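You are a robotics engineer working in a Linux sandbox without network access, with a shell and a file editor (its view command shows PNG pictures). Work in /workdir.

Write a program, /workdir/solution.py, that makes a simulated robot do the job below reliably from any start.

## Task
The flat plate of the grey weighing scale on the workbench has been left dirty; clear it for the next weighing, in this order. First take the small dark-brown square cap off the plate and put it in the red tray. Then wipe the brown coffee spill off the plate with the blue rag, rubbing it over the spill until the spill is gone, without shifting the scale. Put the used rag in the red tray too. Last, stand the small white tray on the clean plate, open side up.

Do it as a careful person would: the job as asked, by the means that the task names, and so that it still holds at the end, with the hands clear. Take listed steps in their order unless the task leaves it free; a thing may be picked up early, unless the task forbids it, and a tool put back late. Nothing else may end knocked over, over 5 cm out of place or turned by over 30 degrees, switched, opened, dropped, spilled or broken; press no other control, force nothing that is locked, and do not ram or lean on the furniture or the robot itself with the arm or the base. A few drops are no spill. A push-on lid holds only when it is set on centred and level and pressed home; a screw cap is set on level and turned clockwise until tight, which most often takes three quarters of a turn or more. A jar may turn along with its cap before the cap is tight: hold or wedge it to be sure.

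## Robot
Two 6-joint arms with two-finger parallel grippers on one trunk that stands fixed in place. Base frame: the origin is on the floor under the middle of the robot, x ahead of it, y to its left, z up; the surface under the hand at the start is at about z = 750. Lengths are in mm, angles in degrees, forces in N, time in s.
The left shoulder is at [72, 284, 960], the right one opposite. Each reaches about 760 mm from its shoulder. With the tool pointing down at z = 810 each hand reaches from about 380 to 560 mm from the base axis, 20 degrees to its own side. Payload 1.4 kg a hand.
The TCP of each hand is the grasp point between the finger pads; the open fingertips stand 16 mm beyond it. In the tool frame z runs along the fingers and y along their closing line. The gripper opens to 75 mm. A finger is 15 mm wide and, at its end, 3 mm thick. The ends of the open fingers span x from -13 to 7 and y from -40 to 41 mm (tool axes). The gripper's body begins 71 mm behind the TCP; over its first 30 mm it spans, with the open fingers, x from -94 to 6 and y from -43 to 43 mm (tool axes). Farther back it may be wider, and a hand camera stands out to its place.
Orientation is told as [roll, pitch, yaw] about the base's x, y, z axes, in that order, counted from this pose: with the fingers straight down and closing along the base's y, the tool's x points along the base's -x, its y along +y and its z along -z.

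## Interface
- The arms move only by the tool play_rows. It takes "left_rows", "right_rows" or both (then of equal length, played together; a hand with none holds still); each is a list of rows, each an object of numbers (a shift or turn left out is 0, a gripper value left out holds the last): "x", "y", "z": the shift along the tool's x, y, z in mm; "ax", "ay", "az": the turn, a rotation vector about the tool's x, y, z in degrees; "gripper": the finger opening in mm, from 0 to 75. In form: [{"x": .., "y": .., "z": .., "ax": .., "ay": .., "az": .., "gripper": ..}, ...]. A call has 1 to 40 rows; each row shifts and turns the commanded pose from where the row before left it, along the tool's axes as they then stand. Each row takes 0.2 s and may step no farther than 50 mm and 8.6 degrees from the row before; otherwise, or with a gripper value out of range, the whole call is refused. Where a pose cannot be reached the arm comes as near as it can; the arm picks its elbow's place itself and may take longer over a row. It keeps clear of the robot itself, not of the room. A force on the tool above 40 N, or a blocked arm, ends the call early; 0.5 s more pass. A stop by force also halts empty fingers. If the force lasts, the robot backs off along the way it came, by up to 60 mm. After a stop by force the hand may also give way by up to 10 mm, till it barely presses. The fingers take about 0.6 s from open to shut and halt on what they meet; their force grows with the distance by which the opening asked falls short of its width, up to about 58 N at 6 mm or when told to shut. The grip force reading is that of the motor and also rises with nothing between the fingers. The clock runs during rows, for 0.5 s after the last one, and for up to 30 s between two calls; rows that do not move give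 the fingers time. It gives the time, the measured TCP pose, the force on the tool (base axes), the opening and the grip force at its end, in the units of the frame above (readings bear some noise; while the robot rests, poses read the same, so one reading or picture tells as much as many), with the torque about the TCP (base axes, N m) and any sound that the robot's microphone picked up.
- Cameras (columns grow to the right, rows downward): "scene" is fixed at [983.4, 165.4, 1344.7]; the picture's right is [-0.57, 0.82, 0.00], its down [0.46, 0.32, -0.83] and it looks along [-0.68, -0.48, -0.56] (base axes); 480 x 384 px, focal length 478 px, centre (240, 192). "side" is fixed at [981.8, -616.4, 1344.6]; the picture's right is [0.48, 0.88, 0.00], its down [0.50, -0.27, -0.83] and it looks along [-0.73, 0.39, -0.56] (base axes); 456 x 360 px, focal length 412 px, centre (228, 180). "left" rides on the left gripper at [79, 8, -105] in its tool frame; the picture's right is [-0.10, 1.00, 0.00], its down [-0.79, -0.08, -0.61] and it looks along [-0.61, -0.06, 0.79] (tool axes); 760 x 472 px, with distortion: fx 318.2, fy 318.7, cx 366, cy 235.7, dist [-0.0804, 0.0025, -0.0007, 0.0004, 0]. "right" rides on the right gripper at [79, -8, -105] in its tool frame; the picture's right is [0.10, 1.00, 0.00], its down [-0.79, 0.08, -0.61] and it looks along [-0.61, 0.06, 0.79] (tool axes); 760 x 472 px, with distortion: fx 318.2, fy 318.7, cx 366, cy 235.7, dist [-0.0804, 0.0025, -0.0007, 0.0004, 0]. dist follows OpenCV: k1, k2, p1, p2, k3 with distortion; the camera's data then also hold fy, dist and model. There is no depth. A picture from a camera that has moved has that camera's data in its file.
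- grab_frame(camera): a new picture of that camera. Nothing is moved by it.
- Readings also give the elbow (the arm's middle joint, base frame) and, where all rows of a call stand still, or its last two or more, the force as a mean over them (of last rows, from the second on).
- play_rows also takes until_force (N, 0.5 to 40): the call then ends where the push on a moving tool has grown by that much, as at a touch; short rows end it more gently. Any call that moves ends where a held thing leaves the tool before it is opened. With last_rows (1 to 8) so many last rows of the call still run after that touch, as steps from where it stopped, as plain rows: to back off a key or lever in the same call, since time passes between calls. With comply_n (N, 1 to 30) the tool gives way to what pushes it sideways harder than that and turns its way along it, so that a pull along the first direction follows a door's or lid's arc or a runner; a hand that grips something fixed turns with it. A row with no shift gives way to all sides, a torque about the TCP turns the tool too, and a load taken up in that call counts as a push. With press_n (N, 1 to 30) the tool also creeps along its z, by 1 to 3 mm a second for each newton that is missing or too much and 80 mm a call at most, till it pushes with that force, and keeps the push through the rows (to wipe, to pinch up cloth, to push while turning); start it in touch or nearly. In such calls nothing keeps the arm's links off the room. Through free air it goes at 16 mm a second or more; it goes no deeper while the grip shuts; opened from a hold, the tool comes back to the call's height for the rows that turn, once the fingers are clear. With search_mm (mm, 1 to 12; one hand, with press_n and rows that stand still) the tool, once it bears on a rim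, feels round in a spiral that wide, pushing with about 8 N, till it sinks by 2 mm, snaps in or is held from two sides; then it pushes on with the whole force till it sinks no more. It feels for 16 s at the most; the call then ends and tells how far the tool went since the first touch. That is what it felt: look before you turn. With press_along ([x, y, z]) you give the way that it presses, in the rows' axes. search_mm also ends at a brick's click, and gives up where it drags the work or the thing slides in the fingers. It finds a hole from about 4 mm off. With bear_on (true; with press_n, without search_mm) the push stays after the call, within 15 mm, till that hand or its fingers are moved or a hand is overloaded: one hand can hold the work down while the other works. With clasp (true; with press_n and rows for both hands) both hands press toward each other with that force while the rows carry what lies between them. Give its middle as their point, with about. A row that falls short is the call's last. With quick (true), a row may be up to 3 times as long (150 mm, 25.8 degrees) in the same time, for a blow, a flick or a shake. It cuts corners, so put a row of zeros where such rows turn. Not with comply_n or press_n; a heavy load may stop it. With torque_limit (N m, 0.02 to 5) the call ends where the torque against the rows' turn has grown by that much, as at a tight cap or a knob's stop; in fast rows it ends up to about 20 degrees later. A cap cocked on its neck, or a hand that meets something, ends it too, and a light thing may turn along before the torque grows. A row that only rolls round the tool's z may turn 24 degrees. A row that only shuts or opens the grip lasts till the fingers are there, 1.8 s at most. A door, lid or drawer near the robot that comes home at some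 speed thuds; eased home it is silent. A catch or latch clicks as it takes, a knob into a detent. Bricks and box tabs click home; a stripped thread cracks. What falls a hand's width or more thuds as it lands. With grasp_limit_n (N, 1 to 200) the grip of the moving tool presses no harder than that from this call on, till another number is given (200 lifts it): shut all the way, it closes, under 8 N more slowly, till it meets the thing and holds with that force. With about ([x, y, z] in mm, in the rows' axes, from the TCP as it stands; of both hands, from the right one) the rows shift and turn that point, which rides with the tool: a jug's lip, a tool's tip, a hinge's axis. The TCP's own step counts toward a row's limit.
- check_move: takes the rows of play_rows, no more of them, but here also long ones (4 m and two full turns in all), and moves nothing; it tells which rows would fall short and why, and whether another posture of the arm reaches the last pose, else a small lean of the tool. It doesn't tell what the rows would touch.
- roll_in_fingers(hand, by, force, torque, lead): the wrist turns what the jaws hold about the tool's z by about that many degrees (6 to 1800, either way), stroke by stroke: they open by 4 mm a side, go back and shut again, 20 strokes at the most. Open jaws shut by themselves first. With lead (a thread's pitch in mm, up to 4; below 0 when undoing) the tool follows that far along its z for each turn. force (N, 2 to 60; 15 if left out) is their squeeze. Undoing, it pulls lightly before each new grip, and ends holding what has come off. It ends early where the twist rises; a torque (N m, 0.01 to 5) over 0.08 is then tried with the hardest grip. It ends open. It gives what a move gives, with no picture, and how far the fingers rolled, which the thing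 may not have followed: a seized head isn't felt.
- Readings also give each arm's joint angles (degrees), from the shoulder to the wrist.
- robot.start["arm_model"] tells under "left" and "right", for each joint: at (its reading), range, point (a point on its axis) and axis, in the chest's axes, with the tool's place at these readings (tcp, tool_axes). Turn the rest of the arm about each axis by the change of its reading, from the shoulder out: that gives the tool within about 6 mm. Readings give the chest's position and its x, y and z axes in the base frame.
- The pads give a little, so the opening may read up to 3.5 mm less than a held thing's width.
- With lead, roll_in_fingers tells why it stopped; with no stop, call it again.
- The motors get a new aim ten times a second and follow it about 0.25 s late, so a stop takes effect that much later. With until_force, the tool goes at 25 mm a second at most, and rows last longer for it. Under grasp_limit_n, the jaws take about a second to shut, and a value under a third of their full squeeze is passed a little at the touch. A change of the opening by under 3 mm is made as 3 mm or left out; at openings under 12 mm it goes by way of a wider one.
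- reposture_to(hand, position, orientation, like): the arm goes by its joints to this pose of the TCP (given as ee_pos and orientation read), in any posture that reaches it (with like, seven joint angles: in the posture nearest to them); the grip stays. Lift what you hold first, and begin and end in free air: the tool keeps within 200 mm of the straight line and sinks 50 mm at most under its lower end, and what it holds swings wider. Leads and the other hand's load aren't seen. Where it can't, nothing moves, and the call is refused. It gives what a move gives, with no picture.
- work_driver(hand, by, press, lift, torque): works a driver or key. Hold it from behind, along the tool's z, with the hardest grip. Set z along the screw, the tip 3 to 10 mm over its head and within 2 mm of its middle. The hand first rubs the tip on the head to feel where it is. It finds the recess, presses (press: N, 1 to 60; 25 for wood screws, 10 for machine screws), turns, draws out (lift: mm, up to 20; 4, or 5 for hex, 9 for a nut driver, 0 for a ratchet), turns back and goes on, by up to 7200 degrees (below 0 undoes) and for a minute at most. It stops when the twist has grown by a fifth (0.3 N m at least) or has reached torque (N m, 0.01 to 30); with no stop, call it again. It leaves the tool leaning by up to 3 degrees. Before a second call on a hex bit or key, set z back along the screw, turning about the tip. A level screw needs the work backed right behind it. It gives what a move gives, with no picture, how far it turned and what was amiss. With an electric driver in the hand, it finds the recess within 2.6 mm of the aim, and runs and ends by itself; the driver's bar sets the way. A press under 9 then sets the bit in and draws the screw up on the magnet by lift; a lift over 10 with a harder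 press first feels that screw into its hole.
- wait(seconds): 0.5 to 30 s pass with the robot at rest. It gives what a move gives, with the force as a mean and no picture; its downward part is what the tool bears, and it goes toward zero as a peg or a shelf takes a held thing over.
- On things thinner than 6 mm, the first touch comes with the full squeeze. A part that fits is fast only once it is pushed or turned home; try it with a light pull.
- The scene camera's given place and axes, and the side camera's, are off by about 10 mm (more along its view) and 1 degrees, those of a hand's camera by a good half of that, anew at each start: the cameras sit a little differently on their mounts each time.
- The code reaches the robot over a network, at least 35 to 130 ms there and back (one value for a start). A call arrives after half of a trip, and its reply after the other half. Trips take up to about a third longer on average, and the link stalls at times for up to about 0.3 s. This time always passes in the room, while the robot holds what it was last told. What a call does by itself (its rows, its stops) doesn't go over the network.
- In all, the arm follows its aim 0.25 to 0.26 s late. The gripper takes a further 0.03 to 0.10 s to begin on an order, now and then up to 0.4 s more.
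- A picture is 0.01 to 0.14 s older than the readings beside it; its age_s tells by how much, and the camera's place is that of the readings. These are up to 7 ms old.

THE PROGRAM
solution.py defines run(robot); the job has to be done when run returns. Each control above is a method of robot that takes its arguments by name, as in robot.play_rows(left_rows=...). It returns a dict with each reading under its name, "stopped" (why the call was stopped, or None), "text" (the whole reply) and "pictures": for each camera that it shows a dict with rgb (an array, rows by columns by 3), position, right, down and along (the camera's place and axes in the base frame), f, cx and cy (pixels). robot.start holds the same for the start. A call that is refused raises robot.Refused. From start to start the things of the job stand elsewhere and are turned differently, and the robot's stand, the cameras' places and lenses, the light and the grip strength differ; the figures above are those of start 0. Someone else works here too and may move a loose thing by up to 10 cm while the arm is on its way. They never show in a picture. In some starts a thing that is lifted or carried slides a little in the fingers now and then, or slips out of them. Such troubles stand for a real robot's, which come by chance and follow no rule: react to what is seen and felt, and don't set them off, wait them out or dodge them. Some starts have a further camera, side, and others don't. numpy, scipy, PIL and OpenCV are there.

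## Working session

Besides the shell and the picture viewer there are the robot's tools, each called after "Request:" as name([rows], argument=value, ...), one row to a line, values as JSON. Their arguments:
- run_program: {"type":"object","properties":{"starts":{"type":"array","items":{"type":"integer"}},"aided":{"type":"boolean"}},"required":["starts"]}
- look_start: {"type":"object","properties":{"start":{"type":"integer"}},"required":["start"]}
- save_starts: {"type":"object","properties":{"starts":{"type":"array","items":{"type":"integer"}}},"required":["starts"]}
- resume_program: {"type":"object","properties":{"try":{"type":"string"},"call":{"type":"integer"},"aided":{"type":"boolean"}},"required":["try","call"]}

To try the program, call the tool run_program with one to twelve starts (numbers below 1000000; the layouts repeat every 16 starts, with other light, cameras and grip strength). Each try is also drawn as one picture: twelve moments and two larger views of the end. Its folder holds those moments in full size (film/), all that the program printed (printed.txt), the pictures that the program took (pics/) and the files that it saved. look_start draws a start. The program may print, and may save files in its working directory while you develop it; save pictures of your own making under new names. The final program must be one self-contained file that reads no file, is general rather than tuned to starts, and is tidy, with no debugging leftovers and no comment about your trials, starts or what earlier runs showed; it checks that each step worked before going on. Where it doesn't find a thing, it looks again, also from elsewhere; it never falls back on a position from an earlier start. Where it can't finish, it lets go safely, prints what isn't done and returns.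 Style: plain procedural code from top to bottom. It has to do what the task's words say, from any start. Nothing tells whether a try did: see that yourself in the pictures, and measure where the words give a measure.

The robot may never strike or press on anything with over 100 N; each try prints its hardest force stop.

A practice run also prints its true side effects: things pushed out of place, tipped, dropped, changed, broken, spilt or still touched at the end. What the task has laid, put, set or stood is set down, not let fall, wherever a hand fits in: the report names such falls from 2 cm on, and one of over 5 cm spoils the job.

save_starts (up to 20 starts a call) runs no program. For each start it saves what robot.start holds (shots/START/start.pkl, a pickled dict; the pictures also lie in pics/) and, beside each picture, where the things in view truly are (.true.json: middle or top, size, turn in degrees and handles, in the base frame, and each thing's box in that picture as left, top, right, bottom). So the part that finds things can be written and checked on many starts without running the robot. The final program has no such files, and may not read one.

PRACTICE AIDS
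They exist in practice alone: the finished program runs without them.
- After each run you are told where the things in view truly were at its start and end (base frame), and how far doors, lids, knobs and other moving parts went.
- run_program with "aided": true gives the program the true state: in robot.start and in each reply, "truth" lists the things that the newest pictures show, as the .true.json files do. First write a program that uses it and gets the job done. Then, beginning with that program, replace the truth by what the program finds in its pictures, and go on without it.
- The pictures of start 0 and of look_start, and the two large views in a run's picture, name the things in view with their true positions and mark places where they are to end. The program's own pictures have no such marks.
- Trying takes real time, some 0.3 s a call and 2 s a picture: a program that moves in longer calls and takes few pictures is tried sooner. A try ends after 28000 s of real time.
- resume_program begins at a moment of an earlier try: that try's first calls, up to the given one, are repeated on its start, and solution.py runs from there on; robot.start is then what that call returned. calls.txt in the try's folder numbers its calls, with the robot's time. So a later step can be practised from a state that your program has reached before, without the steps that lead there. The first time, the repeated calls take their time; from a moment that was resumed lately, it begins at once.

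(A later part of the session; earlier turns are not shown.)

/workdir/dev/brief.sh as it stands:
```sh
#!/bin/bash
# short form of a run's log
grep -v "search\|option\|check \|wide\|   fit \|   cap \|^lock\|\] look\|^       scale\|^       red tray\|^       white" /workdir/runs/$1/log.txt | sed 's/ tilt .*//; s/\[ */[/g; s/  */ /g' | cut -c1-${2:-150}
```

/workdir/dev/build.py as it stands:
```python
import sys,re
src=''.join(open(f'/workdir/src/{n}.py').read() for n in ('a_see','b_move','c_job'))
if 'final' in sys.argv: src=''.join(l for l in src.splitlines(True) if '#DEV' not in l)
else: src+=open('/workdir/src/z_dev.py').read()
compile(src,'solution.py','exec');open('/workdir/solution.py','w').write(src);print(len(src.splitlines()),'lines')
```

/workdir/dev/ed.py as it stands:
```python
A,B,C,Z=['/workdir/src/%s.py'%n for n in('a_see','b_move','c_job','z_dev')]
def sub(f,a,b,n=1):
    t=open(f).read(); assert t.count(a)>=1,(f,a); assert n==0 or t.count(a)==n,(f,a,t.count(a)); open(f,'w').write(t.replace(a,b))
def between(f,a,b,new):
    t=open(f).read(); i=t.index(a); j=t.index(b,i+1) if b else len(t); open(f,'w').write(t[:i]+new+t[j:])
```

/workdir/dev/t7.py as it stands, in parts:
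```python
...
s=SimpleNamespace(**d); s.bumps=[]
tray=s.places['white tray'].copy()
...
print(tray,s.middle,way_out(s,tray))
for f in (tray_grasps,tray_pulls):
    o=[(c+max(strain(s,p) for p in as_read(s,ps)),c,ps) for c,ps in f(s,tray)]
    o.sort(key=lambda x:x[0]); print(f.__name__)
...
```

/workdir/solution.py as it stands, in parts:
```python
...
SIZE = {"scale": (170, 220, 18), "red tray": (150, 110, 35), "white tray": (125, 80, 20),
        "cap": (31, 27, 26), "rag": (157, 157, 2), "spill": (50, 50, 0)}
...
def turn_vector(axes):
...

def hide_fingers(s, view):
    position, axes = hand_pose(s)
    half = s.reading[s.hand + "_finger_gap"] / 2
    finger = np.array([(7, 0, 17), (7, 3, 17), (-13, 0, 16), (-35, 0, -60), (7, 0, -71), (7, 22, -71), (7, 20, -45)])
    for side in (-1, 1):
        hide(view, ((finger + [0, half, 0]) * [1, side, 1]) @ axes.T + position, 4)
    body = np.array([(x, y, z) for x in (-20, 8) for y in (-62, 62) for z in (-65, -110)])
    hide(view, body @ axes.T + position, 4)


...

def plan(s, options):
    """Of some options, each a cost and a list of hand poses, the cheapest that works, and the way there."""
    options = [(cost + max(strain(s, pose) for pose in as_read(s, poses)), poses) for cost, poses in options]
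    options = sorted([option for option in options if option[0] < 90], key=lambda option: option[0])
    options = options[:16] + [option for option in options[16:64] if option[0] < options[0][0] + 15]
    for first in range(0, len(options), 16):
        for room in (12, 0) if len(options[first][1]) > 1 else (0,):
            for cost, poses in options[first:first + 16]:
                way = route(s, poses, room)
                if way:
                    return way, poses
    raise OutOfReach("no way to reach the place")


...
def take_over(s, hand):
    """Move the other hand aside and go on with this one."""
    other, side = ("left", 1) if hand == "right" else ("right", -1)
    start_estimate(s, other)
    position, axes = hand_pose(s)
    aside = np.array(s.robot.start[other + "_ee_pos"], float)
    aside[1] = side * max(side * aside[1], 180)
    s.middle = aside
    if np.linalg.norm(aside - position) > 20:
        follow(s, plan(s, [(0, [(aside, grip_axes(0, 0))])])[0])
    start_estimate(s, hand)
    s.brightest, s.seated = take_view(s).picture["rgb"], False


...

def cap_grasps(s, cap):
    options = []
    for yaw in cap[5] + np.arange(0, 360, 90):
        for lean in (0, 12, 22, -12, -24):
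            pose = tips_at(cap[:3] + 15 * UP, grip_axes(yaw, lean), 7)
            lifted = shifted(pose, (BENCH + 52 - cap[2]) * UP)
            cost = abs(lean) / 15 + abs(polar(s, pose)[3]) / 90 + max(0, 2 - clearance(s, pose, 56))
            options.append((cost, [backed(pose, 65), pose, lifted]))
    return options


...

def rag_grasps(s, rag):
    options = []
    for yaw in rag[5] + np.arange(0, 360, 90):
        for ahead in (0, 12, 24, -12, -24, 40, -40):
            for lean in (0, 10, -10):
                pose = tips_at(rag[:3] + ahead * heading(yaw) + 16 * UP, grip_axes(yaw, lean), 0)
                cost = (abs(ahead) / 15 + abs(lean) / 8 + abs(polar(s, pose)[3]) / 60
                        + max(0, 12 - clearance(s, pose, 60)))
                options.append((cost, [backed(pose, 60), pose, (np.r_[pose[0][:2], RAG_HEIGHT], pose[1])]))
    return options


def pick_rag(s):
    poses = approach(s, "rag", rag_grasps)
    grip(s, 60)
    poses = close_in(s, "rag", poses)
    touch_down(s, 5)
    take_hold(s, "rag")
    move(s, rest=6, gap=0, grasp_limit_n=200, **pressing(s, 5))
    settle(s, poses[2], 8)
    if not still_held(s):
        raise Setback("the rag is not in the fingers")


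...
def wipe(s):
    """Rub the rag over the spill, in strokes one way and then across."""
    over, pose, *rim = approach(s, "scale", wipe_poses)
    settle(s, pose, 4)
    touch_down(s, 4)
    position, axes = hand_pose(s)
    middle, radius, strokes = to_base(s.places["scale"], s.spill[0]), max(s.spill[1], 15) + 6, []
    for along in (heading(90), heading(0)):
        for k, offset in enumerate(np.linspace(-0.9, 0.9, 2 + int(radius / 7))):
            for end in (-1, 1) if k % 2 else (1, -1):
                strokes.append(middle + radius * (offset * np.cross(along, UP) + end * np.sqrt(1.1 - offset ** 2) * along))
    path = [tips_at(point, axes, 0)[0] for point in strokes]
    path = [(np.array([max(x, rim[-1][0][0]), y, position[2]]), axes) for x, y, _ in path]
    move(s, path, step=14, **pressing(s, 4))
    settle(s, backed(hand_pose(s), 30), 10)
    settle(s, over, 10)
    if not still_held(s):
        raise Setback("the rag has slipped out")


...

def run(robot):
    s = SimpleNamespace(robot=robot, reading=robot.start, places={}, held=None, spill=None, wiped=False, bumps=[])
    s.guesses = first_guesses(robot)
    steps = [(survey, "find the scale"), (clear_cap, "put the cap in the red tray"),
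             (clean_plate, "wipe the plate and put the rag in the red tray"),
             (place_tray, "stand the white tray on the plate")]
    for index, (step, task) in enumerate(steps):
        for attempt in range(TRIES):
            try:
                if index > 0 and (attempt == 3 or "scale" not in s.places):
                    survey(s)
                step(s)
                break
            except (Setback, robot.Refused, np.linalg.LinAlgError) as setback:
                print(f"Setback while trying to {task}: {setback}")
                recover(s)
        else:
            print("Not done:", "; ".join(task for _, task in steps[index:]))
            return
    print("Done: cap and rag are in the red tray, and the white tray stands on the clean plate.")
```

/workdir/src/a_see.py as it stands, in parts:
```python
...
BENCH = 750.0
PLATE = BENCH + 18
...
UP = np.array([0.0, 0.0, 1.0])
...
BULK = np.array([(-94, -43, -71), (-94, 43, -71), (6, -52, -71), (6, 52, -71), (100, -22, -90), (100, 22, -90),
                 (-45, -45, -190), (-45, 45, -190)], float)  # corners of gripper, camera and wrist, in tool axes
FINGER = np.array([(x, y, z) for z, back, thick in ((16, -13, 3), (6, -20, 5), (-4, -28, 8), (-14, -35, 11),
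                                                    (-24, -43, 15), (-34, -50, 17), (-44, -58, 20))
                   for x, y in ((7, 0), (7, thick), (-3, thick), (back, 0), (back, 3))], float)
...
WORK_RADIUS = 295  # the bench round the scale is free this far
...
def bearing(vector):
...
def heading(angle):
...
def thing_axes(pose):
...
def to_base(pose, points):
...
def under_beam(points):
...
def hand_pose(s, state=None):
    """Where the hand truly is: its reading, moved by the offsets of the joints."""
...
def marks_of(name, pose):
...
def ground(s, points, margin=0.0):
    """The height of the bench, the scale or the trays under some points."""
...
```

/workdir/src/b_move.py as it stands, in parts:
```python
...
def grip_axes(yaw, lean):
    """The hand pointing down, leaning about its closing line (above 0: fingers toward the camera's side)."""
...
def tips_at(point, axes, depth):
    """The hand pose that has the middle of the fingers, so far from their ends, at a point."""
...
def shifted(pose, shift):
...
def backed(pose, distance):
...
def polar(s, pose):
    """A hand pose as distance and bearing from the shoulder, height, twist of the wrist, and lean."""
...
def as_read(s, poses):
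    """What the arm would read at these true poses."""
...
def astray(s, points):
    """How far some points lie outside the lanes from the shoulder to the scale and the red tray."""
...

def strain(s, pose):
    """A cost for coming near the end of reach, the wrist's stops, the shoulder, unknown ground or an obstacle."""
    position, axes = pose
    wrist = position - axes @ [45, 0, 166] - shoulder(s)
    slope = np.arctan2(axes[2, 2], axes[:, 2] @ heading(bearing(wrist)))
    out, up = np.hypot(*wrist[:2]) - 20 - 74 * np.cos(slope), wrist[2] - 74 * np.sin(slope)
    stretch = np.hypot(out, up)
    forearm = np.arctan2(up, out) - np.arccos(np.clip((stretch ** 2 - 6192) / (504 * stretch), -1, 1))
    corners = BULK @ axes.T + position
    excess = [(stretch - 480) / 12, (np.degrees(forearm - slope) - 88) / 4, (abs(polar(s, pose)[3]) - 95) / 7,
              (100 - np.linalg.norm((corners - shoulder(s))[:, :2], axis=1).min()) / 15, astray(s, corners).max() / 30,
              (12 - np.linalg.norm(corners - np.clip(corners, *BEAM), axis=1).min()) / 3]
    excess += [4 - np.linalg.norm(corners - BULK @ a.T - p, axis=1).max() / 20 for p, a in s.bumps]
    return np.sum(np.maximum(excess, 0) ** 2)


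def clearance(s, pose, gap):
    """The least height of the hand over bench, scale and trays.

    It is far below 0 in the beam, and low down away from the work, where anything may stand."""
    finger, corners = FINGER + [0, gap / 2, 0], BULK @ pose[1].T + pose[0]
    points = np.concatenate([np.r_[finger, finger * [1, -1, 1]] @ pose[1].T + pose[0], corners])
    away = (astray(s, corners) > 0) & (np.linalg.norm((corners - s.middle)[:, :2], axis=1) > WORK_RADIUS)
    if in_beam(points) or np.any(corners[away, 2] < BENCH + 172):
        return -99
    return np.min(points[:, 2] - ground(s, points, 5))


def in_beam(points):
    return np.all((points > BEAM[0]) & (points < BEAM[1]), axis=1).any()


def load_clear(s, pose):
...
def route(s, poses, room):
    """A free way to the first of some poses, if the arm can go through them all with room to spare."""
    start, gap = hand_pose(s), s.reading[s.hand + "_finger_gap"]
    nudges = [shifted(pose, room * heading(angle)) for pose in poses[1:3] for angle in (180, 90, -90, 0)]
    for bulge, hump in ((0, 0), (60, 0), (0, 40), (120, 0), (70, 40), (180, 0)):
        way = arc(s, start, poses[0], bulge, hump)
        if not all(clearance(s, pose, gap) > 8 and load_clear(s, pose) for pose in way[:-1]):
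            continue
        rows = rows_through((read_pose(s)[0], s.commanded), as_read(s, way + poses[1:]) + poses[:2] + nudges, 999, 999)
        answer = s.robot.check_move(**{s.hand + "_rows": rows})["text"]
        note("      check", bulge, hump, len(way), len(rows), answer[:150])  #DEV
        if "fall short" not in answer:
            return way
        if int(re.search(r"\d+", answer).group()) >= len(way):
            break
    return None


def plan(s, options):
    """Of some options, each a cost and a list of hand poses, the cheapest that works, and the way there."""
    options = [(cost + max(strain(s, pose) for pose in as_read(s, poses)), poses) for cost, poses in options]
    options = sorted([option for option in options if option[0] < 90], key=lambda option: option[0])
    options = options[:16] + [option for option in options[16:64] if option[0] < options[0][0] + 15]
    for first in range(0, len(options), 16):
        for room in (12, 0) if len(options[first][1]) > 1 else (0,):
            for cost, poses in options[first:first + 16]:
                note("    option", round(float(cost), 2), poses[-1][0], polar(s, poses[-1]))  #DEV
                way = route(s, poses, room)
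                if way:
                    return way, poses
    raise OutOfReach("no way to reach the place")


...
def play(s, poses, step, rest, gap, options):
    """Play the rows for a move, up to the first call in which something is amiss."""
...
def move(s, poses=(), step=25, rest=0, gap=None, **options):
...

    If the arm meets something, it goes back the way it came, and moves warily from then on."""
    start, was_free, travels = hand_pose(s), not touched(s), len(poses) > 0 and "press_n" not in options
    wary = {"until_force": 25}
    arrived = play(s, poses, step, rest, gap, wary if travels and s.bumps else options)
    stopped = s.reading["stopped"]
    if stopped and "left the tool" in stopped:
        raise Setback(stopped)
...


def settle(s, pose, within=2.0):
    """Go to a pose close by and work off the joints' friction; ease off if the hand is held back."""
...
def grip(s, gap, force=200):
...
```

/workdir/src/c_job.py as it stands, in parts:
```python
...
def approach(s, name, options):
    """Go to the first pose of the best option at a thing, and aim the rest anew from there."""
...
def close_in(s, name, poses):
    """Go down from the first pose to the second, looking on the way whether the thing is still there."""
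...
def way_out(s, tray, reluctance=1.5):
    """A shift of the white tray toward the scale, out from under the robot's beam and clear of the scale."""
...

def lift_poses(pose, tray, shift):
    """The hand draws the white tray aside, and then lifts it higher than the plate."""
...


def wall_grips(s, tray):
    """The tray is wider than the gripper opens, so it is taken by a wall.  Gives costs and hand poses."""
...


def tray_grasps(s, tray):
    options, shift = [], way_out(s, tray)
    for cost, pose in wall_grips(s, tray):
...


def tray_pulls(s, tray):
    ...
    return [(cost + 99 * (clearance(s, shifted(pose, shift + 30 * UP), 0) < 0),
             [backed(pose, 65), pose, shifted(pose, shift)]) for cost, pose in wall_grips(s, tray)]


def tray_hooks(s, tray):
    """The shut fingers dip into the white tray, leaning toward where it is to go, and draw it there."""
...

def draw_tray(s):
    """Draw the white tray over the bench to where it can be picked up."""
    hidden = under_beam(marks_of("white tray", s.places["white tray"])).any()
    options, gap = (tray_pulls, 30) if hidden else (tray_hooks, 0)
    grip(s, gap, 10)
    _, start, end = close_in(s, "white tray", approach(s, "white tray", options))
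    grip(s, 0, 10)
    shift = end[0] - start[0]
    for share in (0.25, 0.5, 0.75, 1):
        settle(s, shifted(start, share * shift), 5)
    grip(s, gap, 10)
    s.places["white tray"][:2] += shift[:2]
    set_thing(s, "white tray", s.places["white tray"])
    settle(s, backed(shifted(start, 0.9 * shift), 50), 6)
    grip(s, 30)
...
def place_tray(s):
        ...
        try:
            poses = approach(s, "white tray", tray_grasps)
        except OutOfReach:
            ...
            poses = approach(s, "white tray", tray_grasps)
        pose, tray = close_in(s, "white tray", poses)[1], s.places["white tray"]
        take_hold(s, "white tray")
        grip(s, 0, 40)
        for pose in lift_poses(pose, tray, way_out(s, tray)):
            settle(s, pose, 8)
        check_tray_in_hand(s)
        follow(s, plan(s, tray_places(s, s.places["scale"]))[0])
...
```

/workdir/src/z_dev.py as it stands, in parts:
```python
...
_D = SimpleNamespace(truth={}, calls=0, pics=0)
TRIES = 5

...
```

```bash
cd /workdir && python3 - <<'E'
import sys; sys.path.insert(0,'dev')
from ed import *
between(B,'def clearance(s','def in_beam','''def clearance(s, pose, gap):
    """The least height of the hand over bench, scale and trays; below 0 also when it is in the beam."""
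    finger = FINGER + [0, gap / 2, 0]
    points = np.concatenate([finger, finger * [1, -1, 1], BULK]) @ pose[1].T + pose[0]
    return -99 if in_beam(points) else np.min(points[:, 2] - ground(s, points, 5))


''')
sub(B,'''def strain(s, pose):''','''def exposure(s, pose):
    """How deep the hand reaches into the room low down outside the work area, where anything may stand."""
    corners = BULK @ pose[1].T + pose[0]
    beyond = np.linalg.norm(corners[:, :2] - s.places.get("scale", s.middle)[:2], axis=1) - WORK_RADIUS
    return max(0, np.min([beyond, astray(s, corners), BENCH + 175 - corners[:, 2]], axis=0).max())


def strain(s, pose):''')
sub(B,'''        if not all(clearance(s, pose, gap) > 8 and load_clear(s, pose) for pose in way[:-1]):
''','''        if not all(clearance(s, pose, gap) > 8 and load_clear(s, pose) and exposure(s, pose) < daring
                   for pose in way[:-1]):
''')
sub(B,'''    for bulge, hump in ((0, 0), (60, 0), (0, 40), (120, 0), (70, 40), (180, 0)):
''','''    daring = max(exposure(s, start), exposure(s, poses[0])) + 8
    for bulge, hump in ((0, 0), (60, 0), (0, 40), (120, 0), (70, 40), (180, 0), (60, 90)):
''')
sub(B,'''    options = [(cost + max(strain(s, pose) for pose in as_read(s, poses)), poses) for cost, poses in options]
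''','''    options = [(cost + max(strain(s, pose) for pose in as_read(s, poses))
                + max(exposure(s, pose) / 4 for pose in poses) ** 2, poses) for cost, poses in options]
''')
sub(B,'''    If the arm meets something, it goes back the way it came, and moves warily from then on."""''','''    If the arm meets something, it goes back the way it came.  From then on, and outside the work area, it is wary."""''')
sub(B,'''    wary = {"until_force": 25}
    arrived = play(s, poses, step, rest, gap, wary if travels and s.bumps else options)
''','''    risky, wary = s.bumps or any(exposure(s, pose) > 0 for pose in poses), {"until_force": 20}
    arrived = play(s, poses, step, rest, gap, wary if travels and risky else options)
''')
between(C,'def wall_grips','def tray_hooks','''def tray_grasps(s, tray, moves):
    """The tray is wider than the gripper opens, so it is taken by a wall, and then shifted so far."""
    walls = [((x, side * 38.5, 0), 0) for x in (-36, -18, 0, 18, 36) for side in (-1, 1)]
    walls += [((side * 61, y, 0), 90) for y in (-14, -7, 0, 7, 14) for side in (-1, 1)]
    options = []
    for point, along in walls:
        for yaw in (along, along + 180):
            for lean in (0, 12, 22, -12, -22, -32):
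                corner = 10 * np.sin(np.radians(abs(lean)))
                pose = tips_at(to_base(tray, point + (6.5 + corner) * UP), thing_axes(tray) @ grip_axes(yaw, lean), 0)
                cost = (np.linalg.norm(point) / 15 + abs(lean) / 15 + abs(polar(s, pose)[3]) / 120
                        + max(0, 2 - clearance(s, pose, 30)))
                options.append((cost, [backed(pose, 65), pose, shifted(pose, moves)]))
    return options


def tray_lifts(s, tray):
    """The white tray is drawn aside if need be, and lifted higher than the plate."""
    return tray_grasps(s, tray, way_out(s, tray) + (PLATE + 28 - tray[2]) * UP)


def tray_pulls(s, tray):
    """The white tray is pulled some way out from under the beam."""
    return tray_grasps(s, tray, 35 * heading(bearing(way_out(s, tray))))


''')
between(C,'def lift_poses','def tray_grasps','')
sub(C,'approach(s, "white tray", tray_grasps)','approach(s, "white tray", tray_lifts)',0)
sub(C,'''        pose, tray = close_in(s, "white tray", poses)[1], s.places["white tray"]
''','''        _, pose, lifted = close_in(s, "white tray", poses)
''')
sub(C,'''        for pose in lift_poses(pose, tray, way_out(s, tray)):
            settle(s, pose, 8)
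''','''        settle(s, (np.r_[lifted[0][:2], pose[0][2] + 4], pose[1]), 8)
        settle(s, lifted, 8)
''')
sub(C,'''def tray_grasps(s, tray, moves):''','''def tray_grasps(s, tray, shift):''')
sub(C,'''shifted(pose, moves)''','''shifted(pose, shift)''')
E
python3 dev/build.py final; sed -i 's/(tray_grasps,tray_pulls)/(tray_lifts,tray_pulls)/; s/as_read(s,ps)),c,ps)/as_read(s,ps))+max(exposure(s,p)\/4 for p in ps)**2,max(exposure(s,p) for p in ps),ps)/; s/o\[:4\]/o[:2]/' dev/t7.py; python3 dev/t7.py 032_start49 154; python3 dev/t7.py 032_start49 211;  for p in "10 478" "55 501" "10 430" "10 414" "40 440" "-30 500" "0 560" "60 590"; do python3 dev/t7.py 032_start49 211 $p; done
```

```text
1461 lines
[  1. 445. 750.  -0.   0. 172.] [202. 331. 750.] [ 7. 39.  0.]
tray_lifts
  15.2 6.1 [ 61. 433. 776.] [-7.  0. 22.  0.] [ 68. 473. 822.] clear 3
  21.0 11.7 [ 62. 440. 776.] [-7.  0. 22.  0.] [ 69. 480. 822.] clear 3
tray_pulls
  13.2 2.3 [ 61. 433. 776.] [-7.  0. 22.  0.] [ 67. 468. 776.] clear 3
  15.6 7.8 [ 62. 440. 776.] [-7.  0. 22.  0.] [ 68. 475. 776.] clear 3
[ -6. 442. 750.  -0.   0. 171.] [190. 330. 750.] [30. 52.  0.]
tray_lifts
  20.1 9.6 [ 55. 440. 775.] [-11.   0.  12.   0.] [ 85. 492. 821.] clear 3
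  24.2 11.9 [ 54. 436. 776.] [-11.   0.  22.   0.] [ 84. 488. 822.] clear 3
tray_pulls
  11.9 0.3 [ 54. 436. 776.] [-11.   0.  22.   0.] [ 72. 466. 776.] clear 3
  14.4 0.0 [ 55. 440. 775.] [-11.   0.  12.   0.] [ 72. 470. 775.] clear 3
[ 10. 478. 750.  -0.   0. 171.] [190. 330. 750.] [19.  7.  0.]
tray_lifts
  9.6 0.0 [ 62. 509. 774.] [ 82.   0. -32.  -0.] [ 81. 516. 820.] clear 3
  9.7 0.0 [ 44. 512. 774.] [ 77.   0. -32.  -0.] [ 63. 519. 820.] clear 3
tray_pulls
  9.8 0.0 [ 62. 509. 774.] [ 82.   0. -32.  -0.] [ 95. 521. 774.] clear 3
  10.0 0.0 [ 44. 512. 774.] [ 77.   0. -32.  -0.] [ 77. 524. 774.] clear 3
[ 55. 501. 750.  -0.   0. 171.] [190. 330. 750.] [0. 0. 0.]
tray_lifts
  9.3 0.0 [ 82. 536. 776.] [-93.  -0.  22.  -0.] [ 82. 536. 822.] clear 3
  11.0 0.0 [107. 532. 774.] [ 93.   0. -32.  -0.] [107. 532. 820.] clear 3
tray_pulls
  9.3 0.0 [ 82. 536. 776.] [-93.  -0.  22.  -0.] [117. 536. 776.] clear 3
  11.0 0.0 [107. 532. 774.] [ 93.   0. -32.  -0.] [142. 532. 774.] clear 3
[ 10. 430. 750.  -0.   0. 171.] [190. 330. 750.] [10. 59.  0.]
tray_lifts
  52.9 20.7 [ 73. 438. 776.] [-3.  0. 22.  0.] [ 83. 497. 822.] clear -7
  121.9 9.1 [ 71. 424. 776.] [-4.  0. 22.  0.] [ 81. 483. 822.] clear -99
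tray_pulls
  21.5 0.5 [ 73. 438. 776.] [-3.  0. 22.  0.] [ 79. 472. 776.] clear -7
  112.5 0.0 [ 72. 431. 776.] [-3.  0. 22.  0.] [ 78. 465. 776.] clear -99
[ 10. 414. 750.  -0.   0. 171.] [190. 330. 750.] [14. 79.  0.]
tray_lifts
  122.6 0.0 [ 27. 450. 774.] [ 69.   0. -32.  -0.] [ 41. 529. 820.] clear -99
  122.7 0.0 [  9. 453. 774.] [ 63.   0. -32.  -0.] [ 23. 532. 820.] clear -99
tray_pulls
  120.6 0.0 [ 73. 422. 776.] [-3.  0. 22.  0.] [ 79. 456. 776.] clear -99
  123.4 0.0 [ 42. 448. 774.] [ 75.   0. -22.  -0.] [ 48. 483. 774.] clear -99
[ 40. 440. 750.  -0.   0. 171.] [190. 330. 750.] [30. 52.  0.]
tray_lifts
  12.5 0.0 [101. 438. 775.] [ 8.  0. 12.  0.] [131. 490. 821.] clear 3
  12.9 0.0 [101. 434. 776.] [ 8.  0. 22.  0.] [131. 486. 822.] clear 3
tray_pulls
  10.0 0.0 [101. 434. 776.] [ 8.  0. 22.  0.] [118. 464. 776.] clear 3
  12.5 0.0 [101. 438. 775.] [ 8.  0. 12.  0.] [119. 469. 775.] clear 3
[-30. 500. 750.  -0.   0. 171.] [190. 330. 750.] [0. 0. 0.]
tray_lifts
  61.6 27.7 [ 22. 531. 774.] [ 72.   0. -32.  -0.] [ 22. 531. 820.] clear 3
  70.5 27.9 [ -3. 535. 776.] [-114.   -0.   22.   -0.] [ -3. 535. 822.] clear 3
tray_pulls
  61.6 27.7 [ 22. 531. 774.] [ 72.   0. -32.  -0.] [ 57. 531. 774.] clear 3
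  70.5 27.9 [ -3. 535. 776.] [-114.   -0.   22.   -0.] [ 32. 535. 776.] clear 3
[  0. 560. 750.  -0.   0. 171.] [190. 330. 750.] [0. 0. 0.]
tray_lifts
  11.4 3.5 [ 41. 515. 774.] [ 76.   0. -32.  -0.] [ 41. 515. 820.] clear 3
  26.1 8.9 [ 33. 516. 776.] [-106.   -0.   22.   -0.] [ 33. 516. 822.] clear -7
tray_pulls
  11.4 3.5 [ 41. 515. 774.] [ 76.   0. -32.  -0.] [ 76. 515. 774.] clear 3
  26.1 8.9 [ 33. 516. 776.] [-106.   -0.   22.   -0.] [ 68. 516. 776.] clear -7
[ 60. 590. 750.  -0.   0. 171.] [190. 330. 750.] [0. 0. 0.]
tray_lifts
  13.1 0.0 [101. 545. 774.] [ 91.   0. -32.  -0.] [101. 545. 820.] clear 3
  14.9 7.4 [ 75. 549. 776.] [-95.  -0.  22.  -0.] [ 75. 549. 822.] clear 4
tray_pulls
  13.1 0.0 [101. 545. 774.] [ 91.   0. -32.  -0.] [136. 545. 774.] clear 3
  14.9 7.4 [ 75. 549. 776.] [-95.  -0.  22.  -0.] [110. 549. 776.] clear 4
```

```bash
cd /workdir && python3 - <<'E'
import sys; sys.path.insert(0,'dev')
from ed import *
between(C,'def tray_lifts','def tray_hooks','')
sub(C,'tray_lifts','tray_grasps',0)
sub(C,'''def tray_grasps(s, tray, shift):
    """The tray is wider than the gripper opens, so it is taken by a wall, and then shifted so far."""''','''def tray_grasps(s, tray):
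    """The tray is wider than the gripper opens, so it is taken by a wall, and then lifted higher than the plate."""''')
sub(C,'''    options = []
    for point, along in walls:''','''    options, shift = [], way_out(s, tray) + (PLATE + 28 - tray[2]) * UP
    for point, along in walls:''')
sub(C,'''    hidden = under_beam(marks_of("white tray", s.places["white tray"])).any()
    options, gap = (tray_pulls, 30) if hidden else (tray_hooks, 0)
    grip(s, gap, 10)
    _, start, end = close_in(s, "white tray", approach(s, "white tray", options))
    grip(s, 0, 10)
    shift = end[0] - start[0]
    for share in (0.25, 0.5, 0.75, 1):
        settle(s, shifted(start, share * shift), 5)
    grip(s, gap, 10)
''','''    grip(s, 0, 10)
    _, start, end = close_in(s, "white tray", approach(s, "white tray", tray_hooks))
    shift = end[0] - start[0]
    for share in (0.25, 0.5, 0.75, 1, 0.9):
        settle(s, shifted(start, share * shift), 5)
''')
sub(C,'''backed(shifted(start, 0.9 * shift), 50)''','''backed(hand_pose(s), 50)''')
sub(B,'max(exposure(s, pose) / 4 for pose in poses) ** 2','max(exposure(s, pose) for pose in poses) ** 2 / 5')
E
sed -i 's/^TRIES = 5/TRIES = 6/' src/z_dev.py; python3 dev/resume.py 017_start49 140 3
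```

```text
1546 lines
```

Request:
resume_program(try="017_start49", call=140, aided=true)

```text
start 49: the program ran to its end; ended at 300 s after 75 calls; force stops 0; side effects: none; picture: runs/034_start49/film.png
truly, at the start (base frame, mm): square bottle cap middle [205.0, 300.0, 781.0], turned 61.0 degrees; reject tray middle [247.0, 124.0, 767.0], turned -48.0 degrees; cleaning rag middle [375.0, 245.0, 751.0], its own corners [[261.0, 242.0, 751.0], [374.0, 134.0, 751.0], [485.0, 245.0, 753.0], [371.0, 354.0, 751.0]], 100% lying open; weighing tray middle [55.0, 501.0, 760.0], turned -7.0 degrees; kitchen scale pan top [204.0, 345.0, 768.0], turned -45.0 degrees; kitchen scale middle [191.0, 332.0, 759.0], turned -45.0 degrees; kitchen scale tare button middle [169.0, 233.0, 769.0], slid to -0.0 (shut 0.0, open 2.0); middle press air lever middle [145.0, 614.0, 794.0], turned to 0.0 degrees (shut 90.0, open 0.0); wand stem middle [483.0, 574.0, 763.0], turned 20.0 degrees; wand stem middle [458.0, 616.0, 763.0], turned -68.0 degrees; staking pin middle [563.0, 265.0, 796.0], slid to -0.0 (shut 0.0, open 6.0); parts tray middle [488.0, 615.0, 762.0], turned -48.0 degrees; wand stem middle [452.0, 645.0, 763.0], turned -61.0 degrees; wand stem middle [514.0, 631.0, 763.0], turned 39.0 degrees; hex key middle [375.0, 714.0, 752.0], turned 35.0 degrees; right press trigger middle [583.0, 192.0, 785.0], slid to -0.0 (shut 0.0, open 3.0)
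truly, at the end (base frame, mm): square bottle cap middle [224.0, 105.0, 767.0], turned 131.0 degrees; reject tray middle [247.0, 124.0, 767.0], turned -48.0 degrees; cleaning rag middle [257.0, 136.0, 767.0], its own corners [[244.0, 183.0, 755.0], [256.0, 91.0, 756.0], [318.0, 120.0, 756.0], [272.0, 167.0, 755.0]], 30% lying open; weighing tray middle [219.0, 349.0, 778.0], turned -91.0 degrees; kitchen scale pan top [204.0, 345.0, 768.0], turned -45.0 degrees; kitchen scale middle [191.0, 332.0, 759.0], turned -45.0 degrees; kitchen scale tare button middle [169.0, 233.0, 769.0], slid to -0.0 (shut 0.0, open 2.0); staking pin middle [563.0, 265.0, 796.0], slid to -0.0 (shut 0.0, open 6.0); right press trigger middle [583.0, 192.0, 785.0], slid to -0.0 (shut 0.0, open 3.0); wand stem middle [483.0, 574.0, 763.0], turned 20.0 degrees; staking pin middle [657.0, 170.0, 796.0], slid to -0.0 (shut 0.0, open 6.0); wand stem middle [458.0, 616.0, 763.0], turned -68.0 degrees; parts tray middle [488.0, 615.0, 762.0], turned -48.0 degrees; middle press air lever middle [145.0, 614.0, 794.0], turned to 0.0 degrees (shut 90.0, open 0.0); wand stem middle [452.0, 645.0, 763.0], turned -61.0 degrees; wand stem middle [514.0, 631.0, 763.0], turned 39.0 degrees
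truly, parts that move: kitchen scale tare button slides from 0 (shut) to 2 (open) mm: -0 at the start, -0 to -0 on the way, -0 at the end; middle press air lever turns from 90 (shut) to 0 (open) degrees: 0 at the start, 0 to 0 on the way, 0 at the end; staking pin slides from 0 (shut) to 6 (open) mm: -0 at the start, -0 to -0 on the way, -0 at the end; right press trigger slides from 0 (shut) to 3 (open) mm: -0 at the start, -0 to -0 on the way, -0 at the end; middle press trigger slides from 0 (shut) to 3 (open) mm: -0 at the start, -0 to -0 on the way, -0 at the end
Setback while trying to stand the white tray on the plate: the arm brushes against something
Done: cap and rag are in the red tray, and the white tray stands on the clean plate.
```

```bash
cd /workdir && dev/brief.sh 034_start49 200 | head -70; python3 dev/resume.py 024_start97 168 3
```

```text
===== stand the white tray on the plate
 [144] 210.8 move [74.4 508.5 897.9] [-28.5 2.8 21.1 0.5] off [1.4 -4.6 4.9] F [0.2, -0.7, -1.8] gap 75.0 0.0 
 [145] 213.7 move [48.2 480. 933.4] [31.1 2.3 18.6 0.4] off [4.2 -4.2 0.3] F [-0.9, 2.7, 1.2] gap 75.0 0.0 
 [146] 216.7 move [30.5 442.3 932.7] [90. 1.3 15.3 0.2] off [5.6 3.1 -2.7] F [0.2, 2.8, 2.1] gap 75.0 0.1 
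 [147] 217.4 move [34.7 445.5 930.1] [91.8 0.5 15.3 0.1] off [1.4 -0.1 -0.1] F [-2.5, 0.3, 1.1] gap 75.0 0.1 
 [149] 219.1 move [38.3 443.9 926.6] [93. 1.6 16.3 0.2] off F [-1.2, 0.1, 0.6] gap 30.4 0.0 
 [157] 223.2 move [59.2 451.8 875.2] [39.3 0.9 12.9 0.1] off [-6.2 3.9 1. ] F [-1.7, -1.9, 1.0] gap 30.4 0.0 
 [158] 225.6 move [60.4 461.1 842.2] [-7.4 2.2 12. 0.2] off [4.4 2.8 -3.8] F [-0.6, 1.2, 1.6] gap 30.4 0.0 
 [159] 226.3 move [69. 465.2 835.6] [-6. -1.3 11.3 -0.1] off [-4.1 -1.3 2.9] F [0.9, 0.0, -1.0] gap 30.4 0.1 
 [160] 227.1 move [66.3 464.1 837. ] [-6.7 -0.5 11.8 -0.1] off [-1.5 -0.2 1.4] F [0.2, -3.3, 0.7] gap 30.4 0.0 
 approach white tray 5.681285319814946
 [162] 228.5 move [60.4 465.4 838. ] [-7.5 0.2 11.6 0. ] off [-0.8 -1. 0.4] F [0.6, -0.2, -1.1] gap 30.4 0.0 
 close in white tray 0.0
 [163] 229.7 move [58.3 457.5 806.7] [-8.6 0.1 12. 0. ] off [0.3 -0.5 -3.2] F [0.0, 0.9, 1.3] gap 30.4 0.2 
 [164] 230.4 move [58.2 456.3 803. ] [-8.7 0.2 12.1 0. ] off [0.4 0.6 0.5] F [-0.3, 0.0, 1.1] gap 30.4 0.0 
 close in white tray 0.0
 [166] 231.9 move [58.2 462.4 778.2] [-8.2 0.4 9.3 0. ] off [-0.5 -11.4 -3.4] F [2.9, -1.7, 9.8] gap 30.4 0.1 ['the left forearm leant on something, up to 8 N']
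 [167] 233.2 move [57.9 458.2 784.6] [-8.5 0.2 11.3 0. ] off [0.2 -1.9 18.5] F [1.2, -0.1, 0.1] gap 30.4 0.0 ["left hand out of reach, approached as far as the arm can: row 2 (row 2: the arm would mee
!!!!! the arm brushes against something
 [168] 235.9 move [58.9 458.9 838.9] [-8.1 0.1 14.6 0. ] off [0.8 10. -0.4] F [0.0, -0.5, -2.7] gap 30.4 0.1 
 [169] 236.9 move [59.3 467.4 840. ] [-8. 0.2 11.8 0. ] off [0.3 1.5 -1.5] F [1.7, 3.8, -1.6] gap 30.4 0.0 
 [170] 238.0 move [59.8 467.3 840.4] [-7.8 0.1 11.8 0. ] off F [1.7, -0.6, -1.0] gap 74.8 0.1 
===== stand the white tray on the plate
 [172] 239.8 move [60.1 468.6 840.3] [-7.7 0.1 11.2 0. ] off F [0.8, 1.0, -1.1] gap 30.4 0.0 
 [179] 241.7 move [60.1 467.5 839.9] [-7.6 0. 11.4 0. ] off [-0.1 -3.4 -1.4] F [-0.1, -0.6, 1.9] gap 30.4 0.0 
 approach white tray 0.7590893569005935
 [181] 243.2 move [60. 463.1 838.4] [-8. 0.1 12. 0. ] off [0.3 0.6 0.1] F [-0.8, -0.1, 2.1] gap 30.4 0.1 
 close in white tray 0.0
 [182] 245.1 move [59.2 453.7 805.3] [-8.3 0.1 11.9 0. ] off [0. 2.6 -1.8] F [-1.5, 0.1, 2.0] gap 30.4 0.0 
 [183] 245.9 move [58.6 451.9 802.1] [-8.4 0. 12.9 0. ] off [0.6 4.4 1.4] F [0.0, -4.0, 1.7] gap 30.4 0.1 
 [184] 246.6 move [58.8 455.3 802. ] [-8. 0.1 12.4 0. ] off [0.4 1.1 1.5] F [0.1, -1.2, 0.3] gap 30.4 0.1 
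 close in white tray 0.0
 [186] 248.7 move [58.1 453.9 777.4] [-8.3 0.2 11. 0. ] off [0.3 -3.5 -2.5] F [1.2, -0.1, 2.7] gap 30.4 0.0 
 [187] 249.5 move [58.4 451. 775.5] [-8.3 0.1 11.9 0. ] off [0. -0.7 -0.7] F [-0.6, -1.6, 2.1] gap 30.4 0.0 
 close in white tray 0.0
 [189] 252.2 move [58. 450.1 774.9] [-8.5 0. 12.1 0. ] off F [1.4, -2.3, 1.5] gap 2.2 34.0 
 [190] 254.3 move [65.6 487. 775.6] [-6.4 0.1 12.1 0. ] off [-0.4 2.8 3.3] F [-0.5, -4.2, 1.7] gap 2.2 34.5 
 [191] 256.7 move [67.8 492.9 815.8] [-5.4 -0.1 12.6 -0. ] off [-2.6 -3.2 5. ] F [-0.5, -0.1, -3.2] gap 2.2 33.5 
 in hand 1.0 [-2.8 -0.2 4.3 0.7 0.8 -0.1]
 [194] 261.9 move [133.1 510.7 819.2] [-3.2 -0.3 10.9 -0. ] off [0.2 -1.1 -1.7] F [-3.6, -4.2, 0.0] gap 2.2 33.3 
 [195] 265.3 move [201.9 490. 818.7] [-0.9 0.1 12.1 0. ] off [0.4 4.2 0.5] F [-3.2, -2.1, 0.2] gap 2.2 33.3 
 [196] 268.6 move [255.4 445.7 821.9] [0.7 -0.1 11.3 -0. ] off [-1.6 -0.7 -0.9] F [3.8, 3.7, -2.3] gap 2.2 33.1 
 [197] 272.1 move [271.4 373.6 825.6] [2.8 0.4 11.4 0. ] off [-0.3 2.5 -2.9] F [0.0, 0.9, 0.2] gap 2.2 33.3 
 [198] 275.3 move [251.7 310.5 828.1] [4.3 0.7 10.7 0.1] off [0.6 -0.8 -3.7] F [4.7, 2.3, -1.6] gap 2.2 32.9 
 [199] 277.3 move [232. 282. 828.9] [6. 0.6 10.8 0.1] off [1. 1. -3.6] F [1.2, -0.5, -0.1] gap 2.2 33.0 
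 in hand 1.0 [-0.1 0.6 0.6 -0.2 -0.8 -0.3]
 [202] 280.3 move [230.8 281. 826.6] [6. 0.4 11.9 0. ] off [2.2 1.6 -0.7] F [-5.4, 0.1, -0.3] gap 2.2 33.6 
 [203] 281.6 move [236.4 281.3 810.4] [5.6 0.4 11.3 0. ] off [-3.4 1.2 -0.5] F [0.4, -0.9, 1.2] gap 2.2 33.2 
 [204] 282.4 move [232.5 281.9 809.3] [5.7 0.5 11.9 0.1] off [0.5 0.6 0.6] F [-4.6, -0.7, 0.3] gap 2.2 33.8 
 [205] 284.2 move [233. 282.1 801.5] [5.5 0.5 11.9 0.1] off F [-0.1, -1.4, 1.4] gap 2.2 33.2 press 
 [206] 285.9 move [231.3 282.1 795.6] [5.5 0.6 12.3 0.1] off F [-1.0, -1.7, 3.4] gap 2.2 33.6 press 
 [207] 286.9 move [231.3 282.4 795.7] [5.4 0.8 12.3 0.1] off F [-1.0, -0.8, 1.9] gap 26.2 0.0 
 [208] 288.5 move [233. 282.8 814.6] [5.3 0.8 13. 0.1] off [3.6 -0.7 5.5] F [-1.6, 0.1, -2.3] gap 26.2 0.0 
 [209] 289.3 move [236.1 282.4 820. ] [5.3 0.8 12.4 0.1] off [0.5 -0.4 0.1] F [0.4, 0.1, -1.3] gap 26.2 0.0 
 [210] 291.4 move [246.7 283.4 858.5] [4.2 0.6 12.4 0.1] off [-1.6 -1.9 0.7] F [-0.5, -0.7, -1.5] gap 26.2 0.1 
 [211] 292.8 move [247. 283.7 859.4] [4. 0.7 12.2 0.1] off F [-0.1, 0.0, -1.7] gap 75.0 0.0 
 [213] 297.3 move [302.3 298.2 921.2] [-48.6 0.7 12.9 0.1] off [0.7 -2.6 1.5] F [-0.7, 0.9, -2.4] gap 75.0 0.0 
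 [214] 300.4 move [344.1 311.8 970.1] [-89.6 -0.1 14.6 -0. ] off [0.3 -2.3 -0.1] F [-2.2, 1.3, -2.6] gap 75.0 0.0 
1546 lines
```

Request:
resume_program(try="024_start97", call=168, aided=true)

```text
start 97: the program ran to its end; ended at 318 s after 60 calls; force stops 0; side effects: none; picture: runs/035_start97/film.png
truly, at the start (base frame, mm): square bottle cap middle [205.0, 300.0, 781.0], turned 61.0 degrees; reject tray middle [247.0, 124.0, 767.0], turned -48.0 degrees; cleaning rag middle [375.0, 245.0, 751.0], its own corners [[261.0, 242.0, 751.0], [374.0, 134.0, 751.0], [485.0, 245.0, 753.0], [371.0, 354.0, 751.0]], 100% lying open; weighing tray middle [55.0, 501.0, 760.0], turned -7.0 degrees; kitchen scale pan top [204.0, 345.0, 768.0], turned -45.0 degrees; kitchen scale middle [191.0, 332.0, 759.0], turned -45.0 degrees; kitchen scale tare button middle [169.0, 233.0, 769.0], slid to -0.0 (shut 0.0, open 2.0); middle press air lever middle [145.0, 614.0, 794.0], turned to 0.0 degrees (shut 90.0, open 0.0); right press trigger middle [583.0, 192.0, 785.0], slid to -0.0 (shut 0.0, open 3.0); wand stem middle [483.0, 574.0, 763.0], turned 20.0 degrees; wand stem middle [458.0, 616.0, 763.0], turned -68.0 degrees; parts tray middle [488.0, 615.0, 762.0], turned -48.0 degrees
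truly, at the end (base frame, mm): square bottle cap middle [223.0, 99.0, 767.0], turned 138.0 degrees; reject tray middle [247.0, 124.0, 767.0], turned -48.0 degrees; cleaning rag middle [248.0, 127.0, 772.0], its own corners [[223.0, 124.0, 755.0], [236.0, 83.0, 755.0], [298.0, 94.0, 755.0], [241.0, 178.0, 755.0]], 30% lying open; weighing tray middle [10.0, 414.0, 760.0], turned -4.0 degrees; kitchen scale pan top [204.0, 345.0, 768.0], turned -45.0 degrees; middle press air lever middle [145.0, 614.0, 794.0], turned to 0.0 degrees (shut 90.0, open 0.0); kitchen scale middle [191.0, 332.0, 759.0], turned -45.0 degrees; kitchen scale tare button middle [169.0, 233.0, 769.0], slid to -0.0 (shut 0.0, open 2.0); middle press trigger middle [-262.0, 650.0, 785.0], slid to -0.0 (shut 0.0, open 3.0); hex key middle [375.0, 714.0, 752.0], turned 35.0 degrees; wand stem middle [483.0, 574.0, 763.0], turned 20.0 degrees; wand stem middle [458.0, 616.0, 763.0], turned -68.0 degrees; wand stem middle [-146.0, 847.0, 905.0], turned -169.0 degrees; wand stem middle [452.0, 645.0, 763.0], turned -61.0 degrees; wand stem middle [-128.0, 864.0, 905.0], turned -137.0 degrees; cardboard sheet middle [-107.0, 866.0, 892.0], turned -45.0 degrees
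truly, parts that move: kitchen scale tare button slides from 0 (shut) to 2 (open) mm: -0 at the start, -0 to -0 on the way, -0 at the end; middle press air lever turns from 90 (shut) to 0 (open) degrees: 0 at the start, 0 to 0 on the way, 0 at the end; right press trigger slides from 0 (shut) to 3 (open) mm: -0 at the start, -0 to -0 on the way, -0 at the end; middle press trigger slides from 0 (shut) to 3 (open) mm: -0 at the start, -0 to -0 on the way, -0 at the end; staking pin slides from 0 (shut) to 6 (open) mm: -0 at the start, -0 to -0 on the way, -0 at the end
Setback while trying to stand the white tray on the plate: no way to reach the place
Setback while trying to stand the white tray on the plate: no way to reach the place
Setback while trying to stand the white tray on the plate: no way to reach the place
Setback while trying to stand the white tray on the plate: no way to reach the place
Setback while trying to stand the white tray on the plate: no way to reach the place
Setback while trying to stand the white tray on the plate: no way to reach the place
Not done: stand the white tray on the plate
```

```bash
cd /workdir && python3 dev/build.py final && awk 'length>120{print FILENAME": "FNR": "$0}' solution.py; python3 -m pyflakes solution.py 2>&1 | head; python3 - <<'E'
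import ast,re
src=open('/workdir/solution.py').read(); t=ast.parse(src)
for n in t.body:
    names=[n.name] if isinstance(n,(ast.FunctionDef,ast.ClassDef)) else [x.id for a in getattr(n,'targets',[]) for x in ast.walk(a) if isinstance(x,ast.Name)]
    for k in names:
        if len(re.findall(r'\b'+k+r'\b',src))<2: print('unused',k)
    if isinstance(n,ast.FunctionDef):
        st={x.id for x in ast.walk(n) if isinstance(x,ast.Name) and isinstance(x.ctx,ast.Store)}|{a.arg for a in n.args.args}
        ld={x.id for x in ast.walk(n) if isinstance(x,ast.Name) and isinstance(x.ctx,ast.Load)}
        if st-ld-{'_'}: print(n.name,st-ld-{'_'})
        if not ast.get_docstring(n) and n.end_lineno-n.lineno>6: print('no doc',n.name)
E
```

```text
1447 lines
solution.py: 170:     return flat * (1 + k1 * squared + k2 * squared ** 2) * [lens["f"], lens.get("fy", lens["f"])] + [lens["cx"], lens["cy"]]
solution.py: 207:         across, before, after = (np.linalg.norm(change, axis=-1) for change in (inner - outer, deep - inner, outer - far))
solution.py: 226:                                  borderMode=cv2.BORDER_REPLICATE) for k in range(16)] for distance in (across, 2 * across))
solution.py: 881:     options = sorted([(cost - 12 * share / most, poses) for share, cost, poses in options], key=lambda option: option[0])[:500]
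solution.py: 986:     distance = np.linalg.norm(after[:3] - before[:3]) + np.radians(np.linalg.norm(turn_vector(spin))) * SIZE[name][0] / 2
solution.py: 1226:                 strokes.append(middle + radius * (offset * np.cross(along, UP) + end * np.sqrt(1.1 - offset ** 2) * along))
python3.13: No module named pyflakes
no doc hide_fingers
take_over {'axes'}
no doc cap_grasps
no doc rag_grasps
no doc pick_rag
unused run
no doc run
```

```bash
cd /workdir && python3 - <<'E'
import sys; sys.path.insert(0,'dev')
from ed import *
sub(A,'''    return flat * (1 + k1 * squared + k2 * squared ** 2) * [lens["f"], lens.get("fy", lens["f"])] + [lens["cx"], lens["cy"]]
''','''    bent = flat * (1 + k1 * squared + k2 * squared ** 2)
    return bent * [lens["f"], lens.get("fy", lens["f"])] + [lens["cx"], lens["cy"]]
''')
sub(A,'''        across, before, after = (np.linalg.norm(change, axis=-1) for change in (inner - outer, deep - inner, outer - far))
''','''        across, before, after = np.linalg.norm([inner - outer, deep - inner, outer - far], axis=-1)
''')
sub(A,'''                                 borderMode=cv2.BORDER_REPLICATE) for k in range(16)] for distance in (across, 2 * across))
''','''                                 borderMode=cv2.BORDER_REPLICATE) for k in range(16)]
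                 for distance in (across, 2 * across))
''')
sub(B,'''    options = sorted([(cost - 12 * share / most, poses) for share, cost, poses in options], key=lambda option: option[0])[:500]
''','''    options = cheapest([(cost - 12 * share / most, poses) for share, cost, poses in options])[:500]
''')
sub(B,'''    options = sorted([option for option in options if option[0] < 90], key=lambda option: option[0])
''','''    options = cheapest(options)
''')
sub(B,'''def plan(s, options):''','''def cheapest(options):
    """Options in the order of their cost, without the hopeless ones."""
    return sorted([option for option in options if option[0] < 90], key=lambda option: option[0])


def plan(s, options):''')
sub(B,'''    options = [(cost + max(strain(s, pose) for pose in as_read(s, poses))
                + max(exposure(s, pose) for pose in poses) ** 2 / 5, poses) for cost, poses in options]
    options = cheapest(options)
''','''    options = cheapest([(cost + max(strain(s, pose) for pose in as_read(s, poses))
                         + max(exposure(s, pose) for pose in poses) ** 2 / 5, poses) for cost, poses in options])
''')
sub(C,'''    distance = np.linalg.norm(after[:3] - before[:3]) + np.radians(np.linalg.norm(turn_vector(spin))) * SIZE[name][0] / 2
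''','''    swing = np.radians(np.linalg.norm(turn_vector(spin))) * SIZE[name][0] / 2
    distance = np.linalg.norm(after[:3] - before[:3]) + swing
''')
sub(C,'''            for end in (-1, 1) if k % 2 else (1, -1):
                strokes.append(middle + radius * (offset * np.cross(along, UP) + end * np.sqrt(1.1 - offset ** 2) * along))
''','''            half = (-1) ** k * np.sqrt(1.1 - offset ** 2) * along
            strokes += [middle + radius * (offset * np.cross(along, UP) + end) for end in (half, -half)]
''')
sub(C,'''    position, axes = hand_pose(s)
    aside = np''','''    aside = np''')
sub(C,'''np.linalg.norm(aside - position) > 20''','''np.linalg.norm(aside - hand_pose(s)[0]) > 20''')
sub(A,'''def hide_fingers(s, view):
''','''def hide_fingers(s, view):
    """Blank out the fingers and the gripper's body."""
''')
sub(C,'''def cap_grasps(s, cap):
''','''def cap_grasps(s, cap):
    """Across two opposite sides."""
''')
sub(C,'''def rag_grasps(s, rag):
''','''def rag_grasps(s, rag):
    """Near the middle, with the fingers closing along an edge."""
''')
sub(C,'''def pick_rag(s):
''','''def pick_rag(s):
    """Press the open fingers on the rag and pinch it up."""
''')
sub(C,'''def run(robot):
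''','''def run(robot):
    """Do the steps in their order, each with several tries."""
''')
E
python3 dev/build.py final && awk 'length>120{print FILENAME": "FNR": "$0}' solution.py; python3 dev/build.py
```

```text
1458 lines
1557 lines
```

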